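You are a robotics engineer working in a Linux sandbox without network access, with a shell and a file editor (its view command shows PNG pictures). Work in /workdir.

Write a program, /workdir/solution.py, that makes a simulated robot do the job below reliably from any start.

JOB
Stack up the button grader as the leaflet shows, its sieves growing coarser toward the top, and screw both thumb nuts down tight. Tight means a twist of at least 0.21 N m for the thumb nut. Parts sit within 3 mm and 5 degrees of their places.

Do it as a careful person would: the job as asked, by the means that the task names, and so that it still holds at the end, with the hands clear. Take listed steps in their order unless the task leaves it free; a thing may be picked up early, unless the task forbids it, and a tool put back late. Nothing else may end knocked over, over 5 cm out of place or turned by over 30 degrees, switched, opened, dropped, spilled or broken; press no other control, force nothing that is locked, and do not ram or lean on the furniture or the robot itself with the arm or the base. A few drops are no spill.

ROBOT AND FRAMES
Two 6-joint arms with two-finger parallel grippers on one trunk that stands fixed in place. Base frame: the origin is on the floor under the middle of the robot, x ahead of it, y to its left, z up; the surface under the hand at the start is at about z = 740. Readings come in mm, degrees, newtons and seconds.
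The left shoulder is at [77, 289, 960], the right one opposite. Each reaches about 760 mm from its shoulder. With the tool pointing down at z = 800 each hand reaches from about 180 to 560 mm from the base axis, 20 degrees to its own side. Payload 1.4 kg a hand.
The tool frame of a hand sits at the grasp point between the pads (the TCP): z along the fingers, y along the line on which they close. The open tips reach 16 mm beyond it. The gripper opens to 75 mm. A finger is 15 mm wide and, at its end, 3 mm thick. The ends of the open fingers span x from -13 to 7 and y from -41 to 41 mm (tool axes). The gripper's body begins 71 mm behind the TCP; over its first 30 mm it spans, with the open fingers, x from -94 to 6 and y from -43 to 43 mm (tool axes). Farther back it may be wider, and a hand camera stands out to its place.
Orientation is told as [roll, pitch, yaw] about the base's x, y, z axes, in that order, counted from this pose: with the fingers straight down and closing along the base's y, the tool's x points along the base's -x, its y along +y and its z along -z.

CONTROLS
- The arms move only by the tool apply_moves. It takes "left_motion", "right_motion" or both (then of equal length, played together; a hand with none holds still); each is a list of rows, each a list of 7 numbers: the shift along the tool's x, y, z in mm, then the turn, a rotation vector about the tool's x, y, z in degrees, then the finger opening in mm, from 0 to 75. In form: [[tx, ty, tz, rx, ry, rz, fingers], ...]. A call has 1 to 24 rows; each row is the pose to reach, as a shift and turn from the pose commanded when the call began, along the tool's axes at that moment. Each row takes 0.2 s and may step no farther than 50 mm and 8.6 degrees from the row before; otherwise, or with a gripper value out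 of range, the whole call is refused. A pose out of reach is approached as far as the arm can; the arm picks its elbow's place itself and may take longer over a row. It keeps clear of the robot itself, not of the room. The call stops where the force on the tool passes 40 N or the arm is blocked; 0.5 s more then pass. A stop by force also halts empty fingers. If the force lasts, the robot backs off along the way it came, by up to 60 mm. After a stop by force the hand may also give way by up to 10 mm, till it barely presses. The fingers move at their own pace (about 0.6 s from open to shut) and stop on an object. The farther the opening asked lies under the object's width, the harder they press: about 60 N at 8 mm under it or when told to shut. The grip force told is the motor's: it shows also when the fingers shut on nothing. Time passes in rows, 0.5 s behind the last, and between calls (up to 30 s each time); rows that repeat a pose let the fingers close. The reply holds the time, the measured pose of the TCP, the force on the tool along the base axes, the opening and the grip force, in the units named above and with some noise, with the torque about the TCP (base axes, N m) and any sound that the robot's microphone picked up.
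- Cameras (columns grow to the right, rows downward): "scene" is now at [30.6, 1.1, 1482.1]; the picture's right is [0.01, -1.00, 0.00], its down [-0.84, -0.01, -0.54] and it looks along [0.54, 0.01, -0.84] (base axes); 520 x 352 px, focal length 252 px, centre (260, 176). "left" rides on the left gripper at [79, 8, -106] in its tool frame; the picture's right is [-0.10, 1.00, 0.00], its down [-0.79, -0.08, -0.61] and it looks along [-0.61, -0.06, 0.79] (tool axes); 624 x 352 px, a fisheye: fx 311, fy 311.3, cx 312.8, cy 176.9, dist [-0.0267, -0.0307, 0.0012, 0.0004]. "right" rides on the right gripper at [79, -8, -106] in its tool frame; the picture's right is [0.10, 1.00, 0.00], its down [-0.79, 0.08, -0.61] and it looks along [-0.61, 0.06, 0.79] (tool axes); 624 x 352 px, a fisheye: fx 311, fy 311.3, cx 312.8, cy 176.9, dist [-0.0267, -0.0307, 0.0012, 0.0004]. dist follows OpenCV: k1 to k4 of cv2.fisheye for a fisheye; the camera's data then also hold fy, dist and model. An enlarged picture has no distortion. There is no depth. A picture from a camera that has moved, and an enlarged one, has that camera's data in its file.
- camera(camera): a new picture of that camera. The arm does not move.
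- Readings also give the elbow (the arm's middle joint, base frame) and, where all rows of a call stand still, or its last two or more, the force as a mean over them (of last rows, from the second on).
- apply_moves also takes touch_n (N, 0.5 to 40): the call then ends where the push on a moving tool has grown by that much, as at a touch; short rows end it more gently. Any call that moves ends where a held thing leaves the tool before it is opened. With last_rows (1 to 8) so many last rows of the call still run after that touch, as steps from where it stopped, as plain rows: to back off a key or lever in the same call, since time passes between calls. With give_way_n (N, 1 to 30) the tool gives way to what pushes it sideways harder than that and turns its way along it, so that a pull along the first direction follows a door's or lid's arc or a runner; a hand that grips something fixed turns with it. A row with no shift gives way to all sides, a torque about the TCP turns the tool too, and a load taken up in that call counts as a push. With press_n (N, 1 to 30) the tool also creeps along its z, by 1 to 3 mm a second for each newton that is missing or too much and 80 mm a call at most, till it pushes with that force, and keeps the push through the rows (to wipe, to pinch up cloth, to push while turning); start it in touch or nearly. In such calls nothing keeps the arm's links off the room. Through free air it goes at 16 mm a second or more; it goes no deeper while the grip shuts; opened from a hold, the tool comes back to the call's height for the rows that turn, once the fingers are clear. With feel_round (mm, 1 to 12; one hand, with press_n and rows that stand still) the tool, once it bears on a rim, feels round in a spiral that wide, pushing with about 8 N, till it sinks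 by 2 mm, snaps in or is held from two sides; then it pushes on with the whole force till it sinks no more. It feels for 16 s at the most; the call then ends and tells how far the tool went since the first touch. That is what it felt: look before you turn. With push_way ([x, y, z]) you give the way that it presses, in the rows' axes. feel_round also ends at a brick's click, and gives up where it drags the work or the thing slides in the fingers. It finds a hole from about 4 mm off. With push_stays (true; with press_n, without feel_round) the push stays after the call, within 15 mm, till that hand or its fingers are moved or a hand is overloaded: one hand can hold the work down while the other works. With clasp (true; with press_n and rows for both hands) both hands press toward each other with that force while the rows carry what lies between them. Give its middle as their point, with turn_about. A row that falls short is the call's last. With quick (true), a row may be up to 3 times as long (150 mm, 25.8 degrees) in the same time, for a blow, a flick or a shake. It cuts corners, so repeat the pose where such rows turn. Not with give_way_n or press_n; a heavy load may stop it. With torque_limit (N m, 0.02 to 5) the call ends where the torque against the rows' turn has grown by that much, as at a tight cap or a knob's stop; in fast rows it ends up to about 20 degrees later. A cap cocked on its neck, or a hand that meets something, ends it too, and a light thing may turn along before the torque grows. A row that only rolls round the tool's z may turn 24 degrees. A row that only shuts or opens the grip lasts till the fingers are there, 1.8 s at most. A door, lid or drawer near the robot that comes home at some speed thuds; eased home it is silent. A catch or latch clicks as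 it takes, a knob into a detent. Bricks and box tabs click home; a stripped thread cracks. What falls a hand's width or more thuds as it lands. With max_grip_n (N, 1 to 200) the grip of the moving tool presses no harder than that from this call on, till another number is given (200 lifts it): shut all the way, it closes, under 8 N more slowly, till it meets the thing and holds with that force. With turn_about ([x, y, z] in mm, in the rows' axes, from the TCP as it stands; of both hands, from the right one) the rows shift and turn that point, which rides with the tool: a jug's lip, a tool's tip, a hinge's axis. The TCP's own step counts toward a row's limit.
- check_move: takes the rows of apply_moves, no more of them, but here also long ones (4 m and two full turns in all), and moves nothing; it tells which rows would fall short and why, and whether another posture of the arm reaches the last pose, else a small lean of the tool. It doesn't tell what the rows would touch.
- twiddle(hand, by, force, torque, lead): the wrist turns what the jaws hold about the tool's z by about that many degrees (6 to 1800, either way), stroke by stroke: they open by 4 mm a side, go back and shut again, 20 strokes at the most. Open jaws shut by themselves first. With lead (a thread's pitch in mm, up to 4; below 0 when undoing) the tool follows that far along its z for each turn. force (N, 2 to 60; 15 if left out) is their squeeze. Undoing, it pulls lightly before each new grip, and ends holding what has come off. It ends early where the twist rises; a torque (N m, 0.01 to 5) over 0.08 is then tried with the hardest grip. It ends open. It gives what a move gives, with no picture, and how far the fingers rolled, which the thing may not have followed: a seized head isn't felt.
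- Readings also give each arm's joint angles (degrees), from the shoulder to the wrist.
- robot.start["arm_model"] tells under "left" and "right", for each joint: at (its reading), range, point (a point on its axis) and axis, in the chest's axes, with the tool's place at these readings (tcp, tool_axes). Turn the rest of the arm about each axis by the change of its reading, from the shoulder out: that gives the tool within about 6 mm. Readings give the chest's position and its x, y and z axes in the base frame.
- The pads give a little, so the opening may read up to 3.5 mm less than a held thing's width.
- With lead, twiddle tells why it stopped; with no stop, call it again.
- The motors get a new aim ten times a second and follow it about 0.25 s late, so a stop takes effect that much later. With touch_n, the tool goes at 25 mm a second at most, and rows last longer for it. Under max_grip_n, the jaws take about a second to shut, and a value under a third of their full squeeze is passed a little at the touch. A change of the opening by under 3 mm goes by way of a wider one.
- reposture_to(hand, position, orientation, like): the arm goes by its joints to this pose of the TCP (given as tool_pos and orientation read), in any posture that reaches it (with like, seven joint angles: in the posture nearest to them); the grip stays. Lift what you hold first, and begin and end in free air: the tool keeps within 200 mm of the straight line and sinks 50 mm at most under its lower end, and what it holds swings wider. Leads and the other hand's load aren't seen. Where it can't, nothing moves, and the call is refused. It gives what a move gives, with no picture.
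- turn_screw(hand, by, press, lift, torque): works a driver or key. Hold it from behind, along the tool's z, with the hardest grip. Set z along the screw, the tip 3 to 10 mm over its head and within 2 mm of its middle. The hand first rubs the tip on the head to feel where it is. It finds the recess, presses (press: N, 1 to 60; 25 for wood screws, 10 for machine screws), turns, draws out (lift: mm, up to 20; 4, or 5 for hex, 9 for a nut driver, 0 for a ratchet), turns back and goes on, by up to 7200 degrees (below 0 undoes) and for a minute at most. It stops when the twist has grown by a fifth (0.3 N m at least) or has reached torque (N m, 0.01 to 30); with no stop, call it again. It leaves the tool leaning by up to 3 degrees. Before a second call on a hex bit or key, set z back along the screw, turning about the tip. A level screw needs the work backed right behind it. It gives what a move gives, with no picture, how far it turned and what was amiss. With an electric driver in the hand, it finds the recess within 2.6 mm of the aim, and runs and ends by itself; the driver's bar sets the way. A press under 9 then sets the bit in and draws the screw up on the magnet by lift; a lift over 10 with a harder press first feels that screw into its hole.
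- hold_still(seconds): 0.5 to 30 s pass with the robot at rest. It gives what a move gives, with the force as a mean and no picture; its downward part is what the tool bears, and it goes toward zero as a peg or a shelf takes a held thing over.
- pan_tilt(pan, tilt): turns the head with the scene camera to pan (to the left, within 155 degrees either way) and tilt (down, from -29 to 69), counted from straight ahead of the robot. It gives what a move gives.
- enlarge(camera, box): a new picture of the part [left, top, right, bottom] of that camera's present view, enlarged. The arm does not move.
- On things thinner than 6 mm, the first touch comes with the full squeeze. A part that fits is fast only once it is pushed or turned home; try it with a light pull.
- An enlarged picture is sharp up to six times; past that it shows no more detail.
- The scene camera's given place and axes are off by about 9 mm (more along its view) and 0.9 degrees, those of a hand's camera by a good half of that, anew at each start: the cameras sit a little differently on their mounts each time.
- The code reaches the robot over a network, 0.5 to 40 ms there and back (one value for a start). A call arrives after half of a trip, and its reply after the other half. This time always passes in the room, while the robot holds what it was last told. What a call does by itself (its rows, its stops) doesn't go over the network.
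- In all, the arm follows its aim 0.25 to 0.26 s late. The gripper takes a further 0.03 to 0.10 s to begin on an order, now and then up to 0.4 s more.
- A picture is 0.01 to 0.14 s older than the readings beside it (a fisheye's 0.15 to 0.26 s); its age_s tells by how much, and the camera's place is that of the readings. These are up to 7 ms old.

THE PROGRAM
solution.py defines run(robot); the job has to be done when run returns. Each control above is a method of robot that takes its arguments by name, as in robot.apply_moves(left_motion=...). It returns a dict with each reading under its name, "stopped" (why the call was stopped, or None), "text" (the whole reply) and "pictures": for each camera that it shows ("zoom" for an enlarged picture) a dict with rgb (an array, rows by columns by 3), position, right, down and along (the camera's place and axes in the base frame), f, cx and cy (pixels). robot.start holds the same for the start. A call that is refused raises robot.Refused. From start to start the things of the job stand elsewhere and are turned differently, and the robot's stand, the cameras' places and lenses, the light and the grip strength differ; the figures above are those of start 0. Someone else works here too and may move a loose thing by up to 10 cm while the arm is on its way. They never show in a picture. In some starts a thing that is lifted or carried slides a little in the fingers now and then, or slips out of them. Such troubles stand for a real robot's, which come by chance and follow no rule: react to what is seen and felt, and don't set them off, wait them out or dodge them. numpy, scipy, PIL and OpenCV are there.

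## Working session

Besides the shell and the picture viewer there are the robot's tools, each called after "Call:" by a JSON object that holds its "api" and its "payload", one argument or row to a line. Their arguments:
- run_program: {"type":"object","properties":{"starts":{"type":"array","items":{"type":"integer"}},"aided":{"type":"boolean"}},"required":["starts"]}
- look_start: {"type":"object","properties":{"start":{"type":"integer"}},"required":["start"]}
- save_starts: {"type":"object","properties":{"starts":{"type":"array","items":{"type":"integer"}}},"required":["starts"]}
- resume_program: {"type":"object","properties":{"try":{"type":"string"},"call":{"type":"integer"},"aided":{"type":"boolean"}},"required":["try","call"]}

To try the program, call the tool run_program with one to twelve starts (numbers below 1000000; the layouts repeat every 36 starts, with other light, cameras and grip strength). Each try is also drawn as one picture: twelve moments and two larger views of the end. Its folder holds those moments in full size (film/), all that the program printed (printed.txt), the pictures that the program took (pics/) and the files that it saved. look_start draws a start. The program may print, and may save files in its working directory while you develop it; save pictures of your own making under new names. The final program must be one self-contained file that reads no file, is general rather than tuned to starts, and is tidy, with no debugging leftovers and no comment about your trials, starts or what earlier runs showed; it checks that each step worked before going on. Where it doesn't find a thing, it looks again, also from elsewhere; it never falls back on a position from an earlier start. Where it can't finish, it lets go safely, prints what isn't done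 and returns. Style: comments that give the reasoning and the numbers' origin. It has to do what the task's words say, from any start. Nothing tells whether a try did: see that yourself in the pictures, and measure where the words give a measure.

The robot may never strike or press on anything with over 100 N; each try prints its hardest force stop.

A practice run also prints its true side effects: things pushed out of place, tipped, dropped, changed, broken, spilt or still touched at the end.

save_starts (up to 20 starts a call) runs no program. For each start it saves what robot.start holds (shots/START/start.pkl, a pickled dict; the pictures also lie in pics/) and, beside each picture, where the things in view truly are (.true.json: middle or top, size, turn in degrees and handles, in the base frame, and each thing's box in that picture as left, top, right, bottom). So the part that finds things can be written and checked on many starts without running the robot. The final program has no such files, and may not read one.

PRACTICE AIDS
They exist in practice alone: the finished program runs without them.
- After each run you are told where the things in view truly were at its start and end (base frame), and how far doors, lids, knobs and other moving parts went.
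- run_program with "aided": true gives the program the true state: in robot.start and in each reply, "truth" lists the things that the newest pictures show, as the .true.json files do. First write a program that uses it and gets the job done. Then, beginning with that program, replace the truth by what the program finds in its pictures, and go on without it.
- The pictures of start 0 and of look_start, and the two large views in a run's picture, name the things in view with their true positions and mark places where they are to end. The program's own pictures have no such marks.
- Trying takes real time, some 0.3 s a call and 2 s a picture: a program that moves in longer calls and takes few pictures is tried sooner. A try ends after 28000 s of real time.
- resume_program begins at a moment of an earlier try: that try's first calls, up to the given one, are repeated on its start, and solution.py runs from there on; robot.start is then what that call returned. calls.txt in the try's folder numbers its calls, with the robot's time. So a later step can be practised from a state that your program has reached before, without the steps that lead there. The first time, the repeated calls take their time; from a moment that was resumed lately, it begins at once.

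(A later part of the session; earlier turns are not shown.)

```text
truly, at the end (base frame, mm): grader base middle [610.0, 99.0, 828.0], turned -173.0 degrees; catch pan middle [610.0, 99.0, 770.0], turned 52.0 degrees; pink sieve middle [609.0, 100.0, 794.0], turned -112.0 degrees; teal sieve middle [610.0, 99.0, 818.0], turned -57.0 degrees; orange sieve middle [611.0, 99.0, 842.0], turned -146.0 degrees; purple sieve middle [611.0, 98.0, 866.0], turned 65.0 degrees; grader lid middle [611.0, 98.0, 892.0], turned -90.0 degrees; clamp bar middle [610.0, 98.0, 891.0], turned 7.0 degrees; collar middle [544.0, 90.0, 902.0], turned -1.0 degrees; collar middle [677.0, 106.0, 902.0], turned 96.0 degrees; thumb nut middle [544.0, 91.0, 917.0], turned 174.0 degrees; thumb nut middle [677.0, 107.0, 918.0], turned 85.0 degrees; teal box inner wall middle [355.0, -400.0, 741.0], turned to -0.0 degrees (shut 90.0, open 0.0); teal box wall top middle [381.0, -400.0, 741.0], turned to -0.0 degrees (shut 90.0, open 0.0); teal box right front ear middle [404.0, -529.0, 741.0], turned to -0.0 degrees (shut 90.0, open 0.0); blue t-shirt middle [449.0, 510.0, 762.0], its own corners (two of the hem, then the upper outer ends) [[423.0, 526.0, 741.0], [466.0, 478.0, 776.0], [463.0, 430.0, 773.0], [413.0, 611.0, 746.0]], the middle of its top edge [552.0, 448.0, 744.0], 25% lying open
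truly, parts that move: teal box left front ear turns from 90 (shut) to 0 (open) degrees: -0 at the start, -0 to -0 on the way, -0 at the end; teal box left side turns from 90 (shut) to 0 (open) degrees: 0 at the start, 0 to 0 on the way, 0 at the end; teal box inner wall turns from 90 (shut) to 0 (open) degrees: -0 at the start, -0 to -0 on the way, -0 at the end; teal box wall top turns from 90 (shut) to 0 (open) degrees: -0 at the start, -0 to -0 on the way, -0 at the end; teal box right front ear turns from 90 (shut) to 0 (open) degrees: -0 at the start, -0 to -0 on the way, -0 at the end; teal box front wall turns from 90 (shut) to 0 (open) degrees: -0 at the start, -0 to -0 on the way, -0 at the end; teal box left back ear turns from 90 (shut) to 0 (open) degrees: 0 at the start, 0 to 0 on the way, 0 at the end; teal box left lid wing turns from 90 (shut) to 0 (open) degrees: 0 at the start, 0 to 0 on the way, 0 at the end
Mishap: the base is not where it was seen.
Mishap: the teal sieve is not where it was seen.
Mishap: a pose is out of the left arm's reach.
Mishap: the collar cannot be seated as it is held.
The grader is stacked up and tight.

start 40: the program ran to its end; ended at 1452 s after 884 calls; force stops 0; side effects: none; picture: runs/028_start40/film.png
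truly, at the start (base frame, mm): grader base middle [575.0, 3.0, 828.0], turned 76.0 degrees; catch pan middle [348.0, -226.0, 755.0], turned -178.0 degrees; pink sieve middle [642.0, 210.0, 755.0], turned -98.0 degrees; teal sieve middle [472.0, -181.0, 755.0], turned -92.0 degrees; orange sieve middle [335.0, 216.0, 755.0], turned 30.0 degrees; purple sieve middle [626.0, -202.0, 755.0], turned 52.0 degrees; grader lid middle [475.0, 205.0, 757.0], turned -6.0 degrees; clamp bar middle [386.0, 46.0, 746.0], turned -81.0 degrees; collar middle [300.0, -90.0, 745.0], turned -26.0 degrees; collar middle [466.0, -58.0, 745.0], turned 144.0 degrees; thumb nut middle [355.0, -75.0, 750.0], turned 26.0 degrees; thumb nut middle [299.0, 79.0, 750.0], turned 53.0 degrees; teal box left front ear middle [354.0, -321.0, 741.0], turned to -0.0 degrees (shut 90.0, open 0.0); teal box left side middle [443.0, -321.0, 741.0], turned to 0.0 degrees (shut 90.0, open 0.0); teal box left back ear middle [529.0, -321.0, 741.0], turned to 0.0 degrees (shut 90.0, open 0.0); teal box inner wall middle [305.0, -450.0, 741.0], turned to -0.0 degrees (shut 90.0, open 0.0)
truly, at the end (base frame, mm): grader base middle [575.0, 2.0, 828.0], turned 75.0 degrees; catch pan middle [574.0, 3.0, 770.0], turned -123.0 degrees; pink sieve middle [574.0, 3.0, 794.0], turned -129.0 degrees; teal sieve middle [574.0, 2.0, 818.0], turned -70.0 degrees; orange sieve middle [575.0, 2.0, 842.0], turned 12.0 degrees; purple sieve middle [575.0, 1.0, 866.0], turned 91.0 degrees; grader lid middle [575.0, 2.0, 892.0], turned -15.0 degrees; clamp bar middle [574.0, 2.0, 891.0], turned -105.0 degrees; collar middle [592.0, 67.0, 902.0], turned 22.0 degrees; collar middle [557.0, -62.0, 902.0], turned 150.0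 degrees; thumb nut middle [592.0, 67.0, 918.0], turned -132.0 degrees; thumb nut middle [557.0, -62.0, 917.0], turned 176.0 degrees; teal box inner wall middle [305.0, -450.0, 741.0], turned to -0.0 degrees (shut 90.0, open 0.0); teal box wall top middle [331.0, -450.0, 741.0], turned to -0.0 degrees (shut 90.0, open 0.0); teal box front wall middle [356.0, -450.0, 741.0], turned to -0.0 degrees (shut 90.0, open 0.0); blue t-shirt middle [399.0, 460.0, 762.0], its own corners (two of the hem, then the upper outer ends) [[373.0, 476.0, 741.0], [416.0, 428.0, 776.0], [413.0, 380.0, 773.0], [363.0, 561.0, 746.0]], the middle of its top edge [502.0, 398.0, 744.0], 25% lying open
truly, parts that move: teal box left front ear turns from 90 (shut) to 0 (open) degrees: -0 at the start, -0 to -0 on the way, -0 at the end; teal box left side turns from 90 (shut) to 0 (open) degrees: 0 at the start, 0 to 0 on the way, 0 at the end; teal box left back ear turns from 90 (shut) to 0 (open) degrees: 0 at the start, 0 to 0 on the way, 0 at the end; teal box inner wall turns from 90 (shut) to 0 (open) degrees: -0 at the start, -0 to -0 on the way, -0 at the end; teal box wall top turns from 90 (shut) to 0 (open) degrees: -0 at the start, -0 to -0 on the way, -0 at the end; teal box front wall turns from 90 (shut) to 0 (open) degrees: -0 at the start, -0 to -0 on the way, -0 at the end; teal box back wall turns from 90 (shut) to 0 (open) degrees: -0 at the start, -0 to -0 on the way, -0 at the end; teal box right front ear turns from 90 (shut) to 0 (open) degrees: -0 at the start, -0 to -0 on the way, -0 at the end
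Mishap: the clamp bar has left the fingers.
The grader is stacked up and tight.

start 55: the program ran to its end; ended at 1498 s after 896 calls; force stops 0; side effects: none; picture: runs/028_start55/film.png
truly, at the start (base frame, mm): grader base middle [554.0, 73.0, 828.0], turned -82.0 degrees; catch pan middle [392.0, -150.0, 755.0], turned -89.0 degrees; pink sieve middle [659.0, 281.0, 755.0], turned -82.0 degrees; teal sieve middle [520.0, -128.0, 755.0], turned -85.0 degrees; orange sieve middle [338.0, 282.0, 755.0], turned 93.0 degrees; purple sieve middle [657.0, -169.0, 755.0], turned 111.0 degrees; grader lid middle [486.0, 256.0, 757.0], turned -153.0 degrees; clamp bar middle [448.0, 77.0, 746.0], turned -86.0 degrees; collar middle [358.0, 97.0, 745.0], turned 168.0 degrees; collar middle [371.0, -37.0, 745.0], turned 151.0 degrees; thumb nut middle [662.0, 102.0, 750.0], turned 156.0 degrees; thumb nut middle [702.0, -17.0, 750.0], turned -135.0 degrees; teal box left front ear middle [404.0, -271.0, 741.0], turned to -0.0 degrees (shut 90.0, open 0.0); teal box left side middle [493.0, -271.0, 741.0], turned to 0.0 degrees (shut 90.0, open 0.0); blue t-shirt middle [449.0, 511.0, 762.0], its own corners (two of the hem, then the upper outer ends) [[422.0, 526.0, 741.0], [466.0, 478.0, 776.0], [463.0, 430.0, 773.0], [413.0, 611.0, 746.0]], the middle of its top edge [552.0, 448.0, 744.0], 25% lying open; teal box inner wall middle [355.0, -400.0, 741.0], turned to -0.0 degrees (shut 90.0, open 0.0)
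truly, at the end (base frame, mm): grader base middle [554.0, 74.0, 828.0], turned -82.0 degrees; catch pan middle [553.0, 74.0, 770.0], turned -81.0 degrees; pink sieve middle [553.0, 74.0, 794.0], turned -113.0 degrees; teal sieve middle [554.0, 74.0, 818.0], turned -59.0 degrees; orange sieve middle [554.0, 74.0, 842.0], turned 13.0 degrees; purple sieve middle [553.0, 75.0, 866.0], turned 120.0 degrees; grader lid middle [553.0, 74.0, 892.0], turned -169.0 degrees; clamp bar middle [553.0, 74.0, 891.0], turned -82.0 degrees; collar middle [544.0, 140.0, 902.0], turned 160.0 degrees; collar middle [563.0, 7.0, 902.0], turned -179.0 degrees; thumb nut middle [545.0, 140.0, 917.0], turned -68.0 degrees; thumb nut middle [563.0, 7.0, 918.0], turned 121.0 degrees; teal box inner wall middle [355.0, -400.0, 741.0], turned to -0.0 degrees (shut 90.0, open 0.0); teal box wall top middle [381.0, -400.0, 741.0], turned to -0.0 degrees (shut 90.0, open 0.0); teal box right front ear middle [404.0, -529.0, 741.0], turned to -0.0 degrees (shut 90.0, open 0.0); teal box front wall middle [407.0, -400.0, 741.0], turned to -0.0 degrees (shut 90.0, open 0.0)
truly, parts that move: teal box left front ear turns from 90 (shut) to 0 (open) degrees: -0 at the start, -0 to -0 on the way, -0 at the end; teal box left side turns from 90 (shut) to 0 (open) degrees: 0 at the start, 0 to 0 on the way, 0 at the end; teal box inner wall turns from 90 (shut) to 0 (open) degrees: -0 at the start, -0 to -0 on the way, -0 at the end; teal box wall top turns from 90 (shut) to 0 (open) degrees: -0 at the start, -0 to -0 on the way, -0 at the end; teal box right front ear turns from 90 (shut) to 0 (open) degrees: -0 at the start, -0 to -0 on the way, -0 at the end; teal box front wall turns from 90 (shut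) to 0 (open) degrees: -0 at the start, -0 to -0 on the way, -0 at the end; teal box left back ear turns from 90 (shut) to 0 (open) degrees: 0 at the start, 0 to 0 on the way, 0 at the end; teal box left lid wing turns from 90 (shut) to 0 (open) degrees: 0 at the start, 0 to 0 on the way, 0 at the end
Mishap: the purple sieve is not where it was seen.
The grader is stacked up and tight.
```

```bash
cd /workdir; ls; ls dev dev/src; wc -l dev/src/*.py dev/harness.py; cat dev/build.sh; cat dev/v.sh; ls runs | tail -20
```

```text
__pycache__
dev
dist.py
pics
runs
shots
snaps
solution.py
start0
dev:
baseedge.py
bed.py
begin.py
bench.py
bench2.py
bench3.py
bodyfit.py
build.sh
cal1.pkl
cal1.py
cal2.py
cal3.py
col0.py
col1.py
core.py
drives.py
e1.py
e2.py
e3.py
e4.py
e5.py
e6.py
e7.py
e8.py
efit.py
efit2.py
fing1.py
fing2.pkl
fing2.py
fit0.py
fit1.py
fits.py
geo.py
geo2.py
geo3.py
harness.py
ikfit.py
ikfit2.py
ikres.py
kin0.py
land.py
lay.py
layouts.pkl
lays.py
lays2.py
lays3.py
lays4.py
leadfit.py
leads.py
lib0.py
mont.py
nutfit.py
offs.py
plot_t.py
replay.py
resume.sh
rodw.py
scores.py
scores2.py
scores3.py
scores4.py
shapes1.py
shear.py
show.py
snap.py
sol023.py
sol027.py
sol028.py
solnew.py
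src
src027
stiff.py
t_eye.py
th.pkl
tones.pkl
top.py
v.sh
x_body.py
x_cam.py
x_ik.py
x_nut.py
x_nut2.py
x_nut3.py
x_rec.py

dev/src:
10_geometry.py
20_belief.py
30_eyes.py
40_arm.py
45_room.py
47_plan.py
50_job.py
   287 dev/src/10_geometry.py
    76 dev/src/20_belief.py
   456 dev/src/30_eyes.py
   366 dev/src/40_arm.py
   235 dev/src/45_room.py
   138 dev/src/47_plan.py
   555 dev/src/50_job.py
   113 dev/harness.py
  2226 total
#!/bin/sh
cd /workdir; cat dev/src/*.py > dev/core.py
if [ "$1" = final ]; then cp dev/core.py solution.py; else cat dev/core.py dev/harness.py $1 > solution.py; fi
python3 -c "import ast;ast.parse(open('/workdir/solution.py').read())" && wc -l solution.py
#!/bin/sh
# usage: v.sh run from to  (notes between two call numbers)
awk -v a=$2 -v b=$3 '{n=substr($1,2)+0; if (n>=a && n<=b) print}' /workdir/runs/$1/notes.txt | grep -v "${4:-  fit p}" | grep -v "joints allow" | sed 's/np.float64//g' | cut -c1-${5:-170}
027_start43
027_start44
027_start45
027_start47
027_start49
027_start51
027_start52
027_start55
028_start40
028_start45
028_start55
028_start72
028_start73
028_start74
028_start78
028_start82
028_start84
028_start86
028_start89
028_start90
```

```bash
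cd /workdir; cat dev/src/50_job.py
```

```text
# ----------------------------------------------------------------------------------- the job

# Poses that turn every joint both ways over the work, to learn an arm's errors from:
# (x, y and heading toward the arm's own side, pitch, finger opening).
VIEWS = ((330, 200, -5, 0, 75), (390, 90, -65, 12, 40), (400, 200, 15, 20, 15),
         (300, 110, -35, 0, 55))
LOOKOUTS = ((510, 230, -50, 22, 75), (330, 220, -70, 0, 75), (400, 300, 10, 0, 75))
SEATED = 1.9    # a part caught on a rim or a rod's tip stands at least 2.4 mm too high
# Under a push the soft wrist slides a caught part ahead by half the overshoot. To find the hole,
# the part is drawn back across it, and then round it: (ahead, aside).
WIGGLE = ([(ahead, 0) for ahead in (1.5, 3, 1.5, 0, -1.5, -3, -4.5, -6, -7, -5, -3)]
          + [(-1 - 2 * math.cos(a), 2 * math.sin(a)) for a in np.radians(range(36, 361, 36))]
          + [(-1, 0)])
# Tight is 0.21 N m, and a reading of the twist scatters by 0.07. With three times the scatter to
# spare, this is what one reading has to show, or the mean of three.
TWIST, MEAN_TWIST = 0.44, 0.33


class Seating:
    """A hand with a part over its seat. Offsets are (ahead, aside, up) as the hand faces."""

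    def __init__(self, arm, base, seat):
        self.arm, self.part, self.base, self.seat = arm, arm.held, base, seat

    def goal(self, *offset):
        return self.base.pose() @ self.seat @ pose(offset) @ inverse(self.part.value)

    def miss(self):
        return (inverse(self.base.pose() @ self.seat) @ self.part.pose())[:3, 3]

    def ease(self, aside, up):
        """Lower the part to some height over its seat; tells whether it got there."""
        self.arm.sink(self.goal(-0.5, aside, up), max(self.miss()[2] - up - 2, 1), free=False)
        NOTE('down', up, self.miss(), self.arm.reply[self.arm.name + '_wrist_force'])
        if self.miss()[2] > up + 2.6:
            self.arm.drive([self.goal(x, aside + y, up - 1) for x, y in WIGGLE], free=False)
            NOTE('wiggled', self.miss(), self.arm.reply[self.arm.name + '_wrist_force'])
        return self.miss()[2] < up + 1.5 + SEATED

    def lower(self, aside):
        """Home by 10 mm at a time, so that a part that has caught is never pushed hard."""
        entry = self.part.shape.handling.entry
        steps = np.linspace(-1.5, entry - 5, math.ceil((entry - 3.5) / 10) + 1)[::-1]
        return all(self.ease(aside * (up == steps[0]), up) for up in steps)


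class Wrench:
    """A hand at a nut that is on its rod. It turns the nut by swinging about the rod."""

    def __init__(self, nut, grip, ends):
        self.nut, self.grip, self.arm = nut, grip, grip.arm
        self.heading, (self.low, self.high) = grip.heading, ends

    def goal(self, heading):
        return faced(self.nut.pose(), [heading])[0] @ self.grip.hold

    def swing(self, heading, free=True):
        way = np.linspace(self.heading, heading, int(abs(heading - self.heading) / 7) + 2)[1:]
        self.arm.drive([self.goal(step) for step in way], free=free)
        self.heading = heading

    def stroke(self, angle, step, squeeze):
        """Grip and turn clockwise, which is down the thread; yields the moments read on the way."""
        self.swing(self.high)
        self.arm.take(self.nut.name, NUT.handling.width, squeeze)
        count = math.ceil(angle / step)
        for _ in range(count):
            self.nut.value = raised(self.nut.value, -THREAD * angle / count / 360)
            self.swing(self.heading - angle / count, free=False)
            NOTE('  turn', self.heading, self.arm.reply[self.arm.name + '_moment'][2], NUTS())
            yield self.arm.reply[self.arm.name + '_moment'][2]

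    def let_go(self):
        self.arm.grip(NUT.handling.width + NUT.handling.play)

    def leave(self):
        self.swing(self.grip.heading)
        self.arm.leave()


class Job:
    def __init__(self, robot):
        self.robot, self.belief = robot, Belief()
        self.base = Part(self.belief, 'base', BASE)
        self.stack = [Part(self.belief, *entry) for entry in STACK]
        self.parts, self.tiers, self.nuts = [self.base, *self.stack], self.stack[:6], self.stack[-2:]
        self.arms = [Arm(robot, self.belief, name) for name in ('left', 'right')]
        self.eyes, self.room = Eyes(robot, self.belief, self.parts), Room(self.parts, self.arms)
        self.eyes.grippers = [arm.hand for arm in self.arms]
        self.planner = Planner(self.room)
        self.idle = [[], []]        # the moments read while each nut spun freely
        self.scene, self.aim, self.tight = None, None, []

    # ---- looking

    def begin(self):
        for arm in self.arms:
            arm.park()
        self.robot.pan_tilt(pan=0, tilt=60)
        picture = self.robot.camera(camera='scene')['pictures']['scene']
        self.scene = Camera(self.belief, 'scene', picture, None, camera_pose(picture),
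                            [6, 6, 10, 0.7, 0.7, 0.7])
        self.survey()
        self.room.map(self.eyes)

    def search(self, sights):
        """Large parts first, and the lid before the pan, which it could be taken for."""
        for part in sorted(self.parts, key=lambda p: (p.shape is not LID, -p.shape.radius)):
            if not part.known:
                self.eyes.find(part, sights)
        NOTE('search: missing', [p.name for p in self.parts if not p.known]); TRUTH(self); LOST(self)

    def survey(self):
        """With the arms out of the way, look over the table for the parts that are not known."""
        for arm in self.arms:
            self.park(arm)
        tile = np.array(list(itertools.product((-170, 170), (-200, 200), [TABLE])))
        sights = [self.eyes.shoot(self.scene, tile + [x, y, 0])
                  for x in (340, 620) for y in (0, -330, 330)]
        if self.eyes.table is None:
            self.eyes.map_table(sights)
        self.search(sights)

    def peer(self, arm, x, y, heading, pitch, opening):
        """A wide hand picture from above the rods."""
        arm.opening = opening
        self.travel(arm, pose([x, arm.side * y, 960], aimed(arm.side * heading, pitch)))
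        arm.call('hold_still', seconds=0.5)
        corners = carry(arm.camera.pose(), [(-0.62, -0.62, 1), (0.62, 0.62, 1)])
        return self.eyes.shoot(arm.camera, corners)

    def locate(self, *parts):
        """Look for whatever is not known; the base and these parts have to be found.

        What the grader hides from the head, a free hand may see from the side.
        """
        def missing():
            return [part.name for part in (self.base, *parts) if not part.known]

        if not all(part.known for part in self.parts):
            self.survey()
        for arm, view in itertools.product(self.arms, LOOKOUTS):
            if missing() and not arm.held:
                self.search([self.peer(arm, *view)])
        if missing():
            raise Trouble(f'the {missing()[0]} is not to be found')

    def calibrate(self, arm):
        for view in VIEWS:
            sight, saved = self.peer(arm, *view), self.belief.save()
            if self.eyes.absorb(sight, [arm.hand])[arm.hand] < GOOD_FIT:
                self.belief.restore(saved)
            self.eyes.study(sight)
        TRUTH(self)

    def look(self, arm, *parts):
        """A hand picture of some parts; it lags, so the arm rests first."""
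        arm.call('hold_still', seconds=0.5)
        if arm.held and not arm.spans(arm.held.shape.handling.width):
            raise Trouble(f'the {arm.held.name} has left the fingers')
        return self.eyes.study(self.eyes.shoot(arm.camera, self.eyes.around(parts, 20)), parts)

    def look_at_grader(self, arm, *parts):
        """Before a hand goes in among the rods: is the grader, if in view, still where it was?"""
        fits = [found for part, found in self.look(arm, self.base, *parts).items()
                if part is self.base or part.seated]
        self.base.known = sum(fits) >= len(fits) / 2
        if not self.base.known:
            raise Trouble('the base is not where it was seen')

    # ---- moving

    def travel(self, arm, goal):
        """Only one arm is ever over the table."""
        if goal is not arm.berth:
            self.park(self.arms[arm is self.arms[0]])
        arm.drive(self.room.route(arm, goal))

    def park(self, arm):
        if not arm.parked:
            self.travel(arm, arm.berth)
            arm.park()

    def come(self, grip, goal):
        """Go to where the way down to a goal begins, and note it as the way out again."""
        top, self.aim = backed(goal, grip.rise, grip.slant), (grip.arm, goal)
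        self.travel(grip.arm, top)
        grip.arm.way_out = top

    # ---- taking and leaving parts

    def pick(self, part, grip):
        arm, handling = grip.arm, part.shape.handling
        NOTE('PICK', part.name, grip.cost, arm.name, round(tilt_of(grip.hold @ pose(axes=DOWN))), grip[3:])

        def grasp(height=0):
            place = part.pose()
            turned = grip.heading - yaw_of(place)
            turned = 180 * round(turned / 180) if part.shape is BAR else turned
            return backed(place @ spin(turned) @ grip.hold, height, grip.slant)

        arm.opening = opening_for(handling, grip.hold)
        self.come(grip, grasp())
        for height in (min(50, grip.rise), 24):
            arm.go(grasp(height))
            if not self.look(arm, part).get(part):
                part.known = False
                raise Trouble(f'the {part.name} is not where it was seen')
        arm.land(grasp(), 20, 2.0)
        arm.take(part.name, handling.width, handling.squeeze)
        NOTE('gripped', part.name, arm.width, arm.reply[arm.name + '_grip_force'], gap(arm.pose(), grasp())); TRUTH(self, [part])
        # The pads square the part up across the fingers; along them it stays as it stood.
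        slip = (inverse(grasp()) @ arm.pose())[:3, 3] * [1, 0, 1]
        part.put(arm.hand, inverse(grip.hold @ pose(slip)),
                 [1.5 if handling.aside else 0.7, 0.5, 0.7, 1.5, 1.5, 1.5])
        arm.held = part
        arm.leave()
        seen = self.look(arm, part)
        NOTE('in hand', seen.get(part), gap(inverse(grip.hold), part.value)); TRUTH(self, [part])

    def leaving(self, arm, place):
        """The best way to leave the held part at a place."""
        return self.room.best_end(arm, arm.held, inverse(arm.held.value), place)

    def release(self, arm, parent, value, sigma):
        """Open, and look whether the part stays put; gives whether it was seen."""
        part, arm.held = arm.held, None
        part.put(parent, value, sigma)
        arm.grip(part.shape.handling.width + part.shape.handling.play)
        arm.go(raised(arm.pose(), 24), 10, free=False)
        seen = self.look(arm, part).get(part)
        NOTE('released', part.name, seen, gap(value, part.value)); TRUTH(self, [part, self.base])
        arm.leave()
        return seen

    def set_down(self, arm, place):
        """Leave the held part on the table."""
        part, grip = arm.held, self.leaving(arm, place)
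        if grip.arm is None:
            raise Trouble(f'the {part.name} cannot be set down as it is held')
        place = faced(place, [grip.heading])[0]
        self.come(grip, place @ grip.hold)
        arm.go(raised(place @ grip.hold, 28))
        self.look(arm, part)
        arm.sink(raised(place, -1) @ inverse(part.value), 24, free=False)
        part.known = self.release(arm, None, levelled(part.pose()), sliding(1.5, 1.5))

    def relay(self, part, sites, cost=np.inf):
        """Move a part off the base's sites, if it can then be seated for well under this cost."""
        grip, place, later = self.planner.relay(
            part, sites, lambda place: self.room.best_grip(part, [part.pose(), place], rough=True))
        if max(later + 1.5, grip.cost) < cost:
            self.pick(part, grip)
            self.set_down(grip.arm, place)
            self.locate(part)

    def look_at_stack(self, arm, *parts):
        """After a touch: each tier has play in the one below, so they may all have shifted."""
        for tier in self.tiers:
            if tier.seated:
                tier.loosen(sliding(0.7, 0), keep=0.7)
        return self.look(arm, *parts)

    def enter(self, seating, below):
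        """Line the held part up by two looks and lower it; if it catches, try a little aside."""
        arm, part, entry = seating.arm, seating.part, seating.part.shape.handling.entry
        for aside in (0, 0, 1.5, -1.5):
            arm.go(seating.goal(0, 0, entry + 20))
            seen = self.look(arm, part, below)
            NOTE('seen', SEEN(seen), seating.miss()); TRUTH(self, [self.base, part, below])
            arm.land(seating.goal(0, aside, entry + 6), 12, 1.3)
            seen = self.look(arm, part, below)
            NOTE('seen', SEEN(seen), seating.miss()); TRUTH(self, [self.base, part, below])
            lowered = seating.lower(aside)
            self.look_at_stack(arm, part, below)
            NOTE('down seen', seating.miss()); TRUTH(self, [self.base, part, below])
            if lowered and seating.miss()[2] < SEATED:
                return
        raise Trouble(f'the {part.name} does not go into its seat')

    def straighten(self, seating, below):
        """Pressing a tier home shears the stack by the play of all its joints, up to 4 mm.

        So the tier is eased off its seat again, and with it the stack is drawn back upright.
        """
        aim = np.zeros(2)
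        for _ in range(4):
            if length(seating.miss()[:2]) > 1.2:
                aim -= seating.miss()[:2] / 2
                seating.arm.go(seating.goal(*aim, 0.7), free=False)
                self.look_at_stack(seating.arm, seating.part, below)
                NOTE('straightened', aim, seating.miss()); TRUTH(self, [self.base, seating.part, below])

    def set_in(self, arm, seat):
        """Bring the held part over its seat on the base, set it in and leave it there."""
        part, grip = arm.held, self.leaving(arm, self.base.pose() @ seat)
        NOTE('place heading', grip.heading, grip.cost)
        if grip.arm is None:
            raise Trouble(f'the {part.name} cannot be seated as it is held')
        seat = seat @ spin(grip.heading - yaw_of(self.base.pose() @ seat))
        seating = Seating(arm, self.base, seat)
        below = max((other for other in self.stack if other.seated), default=self.base,
                    key=lambda other: other.level - length(other.value[:2, 3] - seat[:2, 3]))
        self.come(grip, seating.goal(0, 0, 0))
        self.look_at_grader(arm, part)
        self.enter(seating, below)
        if part in self.tiers:
            self.straighten(seating, below)
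        play = [1, 1, 0] if part in self.tiers else 0       # the rods centre all other parts
        seen = self.release(arm, self.base, seat @ pose(play * seating.miss()),
                            [0.6, 0.6, 1.0, 1.2, 1.2, 0.5])
        miss = seating.miss()
        NOTE('SEATED', part.name, miss, OFFSETS(self))
        # A nut is fast on its thread by now; whether it comes down is watched later on.
        if seen and part.shape is not NUT and (miss[2] > SEATED + 0.5 or length(miss[:2]) > 2.5):
            raise Trouble(f'the {part.name} does not sit right')
        part.put(self.base, seat @ pose(play * miss),
                 [0.4, 0.4, 0.4 if part.shape is NUT else 0.1, 0.1, 0.1, 0.3])
        part.seated = True

    def fit(self, part):
        """Bring a part to its seat from wherever it is."""
        self.locate(part)
        holder = next((arm for arm in self.arms if arm.held is part), None)
        if holder:
            seat = min(self.planner.free_seats(part),
                       key=lambda seat: self.leaving(holder, self.base.pose() @ seat).cost)
            return self.set_in(holder, seat)
        grip, seat = self.planner.fitting(part, part.pose())
        if grip.cost > 2 * AWKWARD:
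            self.relay(part, [self.base.pose()], grip.cost)
            grip, seat = self.planner.fitting(part, part.pose())
        if grip.arm is None:
            raise Trouble(f'no hand can bring the {part.name} to its seat')
        self.pick(part, grip)
        self.set_in(grip.arm, seat)

    # ---- making room

    def drag(self, rod, step):
        """Slide the bare base over the table by a rod."""
        grip, handling = self.planner.rod_grip(rod, step), BASE.handling
        NOTE('DRAG', rod, step, grip.cost, grip.arm and (grip.arm.name, round(tilt_of(grip.hold @ pose(axes=DOWN))), grip[3:]))
        if grip.arm is None:
            raise Trouble('no hand can take the base by its rod')
        arm = grip.arm

        def grasp(height=0):
            foot = faced(self.base.pose() @ pose([rod, 0, 0]), [grip.heading])[0]
            return backed(foot @ grip.hold, height, grip.slant)

        arm.opening = handling.width + handling.play
        self.come(grip, grasp())
        self.look_at_grader(arm)
        arm.go(grasp(30))
        self.look(arm, self.base)
        arm.land(grasp(), 24, 2.5)
        arm.take('rod', handling.width, handling.squeeze)
        start, self.base.known = arm.pose(), False
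        # The base takes some 5 N to slide, and the arm would trail by 15 mm for that.
        arm.drive([shifted(start, share * step) for share in np.linspace(0, 1, 24)],
                  force=5 * unit(step), free=False)
        NOTE('dragged', gap(start, arm.pose()), arm.reply[arm.name + '_wrist_force'], NUTS())
        arm.go(arm.pose(), free=False)
        arm.way_out = backed(arm.pose(), grip.rise, grip.slant)
        arm.grip(handling.width + handling.play)
        arm.leave()

    def prepare(self, drags=2):
        """While the base is still bare, mend all that would be out of reach later on."""
        self.locate(*self.stack)
        drag = self.planner.best_drag() if drags else None
        sites = [self.base.pose(), *(drag[2] if drag else [])]
        for part in self.planner.in_the_way(sites) if drag else []:
            self.relay(part, sites)
        for part in self.stack:
            with self.planner.rehearsal(sites[-1], part):
                cost = self.planner.fitting(part, part.pose())[0].cost
            NOTE('rehearsed', part.name, cost)
            if cost > AWKWARD:
                self.relay(part, sites, cost)
        if drag:
            self.drag(*drag[:2])
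            self.prepare(drags - 1)

    # ---- the nuts

    def clearance(self, nut):
        """How far a nut still stands above its collar."""
        collar = min((part for part in self.stack if part.shape is COLLAR),
                     key=lambda part: length(part.value[:3, 3] - nut.value[:3, 3]))
        return nut.value[2, 3] - collar.value[2, 3] - COLLAR.height

    def watch(self, wrench):
        """The strokes may have nudged the base, and the pads may have slipped on the nut."""
        self.base.loosen(sliding(0.4, 0.25))
        wrench.nut.loosen([0, 0, 0.12, 0, 0, 0])
        before = self.clearance(wrench.nut)
        seen = self.look(wrench.arm, wrench.nut)
        NOTE('watch', SEEN(seen), before, self.clearance(wrench.nut)); TRUTH(self, [wrench.nut, self.base])

    def reach(self, nut):
        """Bring an open hand round a nut that is on its rod."""
        self.locate()
        grip, ends = self.room.best_sweep(nut.pose())
        NOTE('SWEEP', grip.cost, grip.arm and (grip.arm.name, round(tilt_of(grip.hold @ pose(axes=DOWN))), grip[3:]), ends)
        if grip.arm is None:
            raise Trouble('no hand can turn a thumb nut where it is')
        wrench = Wrench(nut, grip, ends)
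        grip.arm.opening = NUT.handling.width + NUT.handling.play
        self.come(grip, wrench.goal(grip.heading))
        self.look_at_grader(grip.arm, nut)
        grip.arm.sink(wrench.goal(grip.heading), 24)
        self.watch(wrench)
        return wrench

    def run_down(self, nut):
        """Spin a nut down till it is half a millimetre above its collar, and no farther.

        The rods stand outside the lid's rim, so a nut that is tightened alone tips the bar over
        that rim and lifts its other end seven times as far.
        """
        wrench, turned = self.reach(nut), 0
        for _ in range(90):
            angle = min(wrench.high - wrench.low, (self.clearance(nut) - 0.5) / THREAD * 360)
            if angle < 15:
                return wrench.leave()
            self.idle[self.nuts.index(nut)] += wrench.stroke(angle, 50, 20)
            wrench.let_go()
            turned += angle
            if turned > 280:
                wrench.swing(wrench.grip.heading)
                self.watch(wrench)
                turned = 0
        raise Trouble('a thumb nut does not come down its thread')

    def wring(self, wrench, swing):
        """One firm stroke in small steps, which ends as soon as the nut is tight.

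        What the arm read while it spun the nut freely is its own friction, and does not count.
        """
        idle, twists = max(0.1, np.median(self.idle[self.nuts.index(wrench.nut)] or [0])), []
        for moment in wrench.stroke(swing, 8, 45):
            twists.append(moment - idle)
            if twists[-1] >= TWIST or sum(twists[-3:]) >= 3 * MEAN_TWIST:
                self.tight.append(wrench.nut)
                break
        wrench.arm.go(wrench.arm.pose(), free=False)    # the wrist has wound up by some degrees
        wrench.let_go()
        NOTE('TWIST', np.array(twists[-3:]), 'idle', idle, self.clearance(wrench.nut))

    def tighten(self):
        """Turn the nuts by turns, a third of a turn at a time, till both are tight.

        Tightening one nut only ever adds to the load on the other.
        """
        for nut in self.nuts * 8:
            if nut not in self.tight:
                wrench = self.reach(nut)
                swing = min(wrench.high - wrench.low, 120)
                for _ in range(round(120 / swing)):
                    if nut not in self.tight:
                        self.wring(wrench, swing)
                wrench.leave()
        if len(self.tight) < 2:
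            raise Trouble('a thumb nut does not get tight')

    # ---- the whole

    def recover(self, keep):
        """After a mishap: get the hands free, and unless told to keep it, put down any load."""
        for arm in self.arms:
            part = arm.held
            if part and not arm.spans(part.shape.handling.width):
                arm.held, part.known = None, False
                part.put(None, levelled(part.pose()), np.zeros(6))
            if not arm.held and arm.opening == 0:
                arm.grip(min(75, max(arm.width, 15) + 14))
            arm.leave()
            if arm.held and not keep:
                self.locate()
                place = self.planner.relay(part, [self.base.pose()],
                                           lambda place: self.leaving(arm, place))[1]
                if place is not None:
                    self.set_down(arm, place)

    def persist(self, step, *arguments):
        """Do a step, and after a mishap do it again from whatever state that has left.

        If mishaps go on, the part is taken anew, and the base is measured anew.
        """
        self.room.shunned = []
        for attempt in range(7):
            try:
                if attempt:
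                    self.recover(keep=attempt % 2)
                if attempt in (2, 5):
                    self.base.known = False
                return step(*arguments)
            except (Trouble, self.robot.Refused) as mishap:
                print(f'Mishap: {mishap}.')
                self.room.shunned += [self.aim] if self.aim else []
                NOTE('TROUBLE', mishap); CHECKPOINT(self)
        raise Trouble('the same step has failed seven times')

    def do(self):
        if self.scene is None:
            self.persist(self.begin)
            for arm in self.arms:
                self.persist(self.calibrate, arm)
            CHECKPOINT(self)
        if not self.stack[0].seated:
            self.persist(self.prepare)
        for part in self.stack:
            if not part.seated:
                CHECKPOINT(self)
                self.persist(self.fit, part)
            if part.shape is NUT and self.clearance(part) > 1:
                self.persist(self.run_down, part)
        CHECKPOINT(self)
        self.persist(self.tighten)

    def withdraw(self):
        """Whatever has happened, leave nothing in the hands and the hands beside the table."""
        for _ in range(3):
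            with suppress(Trouble, self.robot.Refused):
                self.recover(keep=False)
                for arm in self.arms:
                    self.park(arm)
                return

    def undone(self):
        """What is not done, with a last look from the head at whether the stack stands."""
        faults = [f'the {part.name} is not in place' for part in self.stack if not part.seated]
        faults += ['a thumb nut is not tight' for nut in self.nuts if nut not in self.tight]
        if not faults:
            found = self.eyes.study(self.eyes.shoot(self.scene, self.eyes.around([self.base], 10)))
            NOTE('last look', SEEN(found))
            if sum(found.values()) < len(found) / 2:
                faults.append('the grader does not look as it should')
        return faults


def run(robot):
    job = JOB(robot)
    try:
        job.do()
    except Trouble as trouble:
        print(f'Giving up: {trouble}.')
    finally:
        job.withdraw()
    faults = job.undone()
    print(f"Not done: {'; '.join(faults)}." if faults else 'The grader is stacked up and tight.')
```

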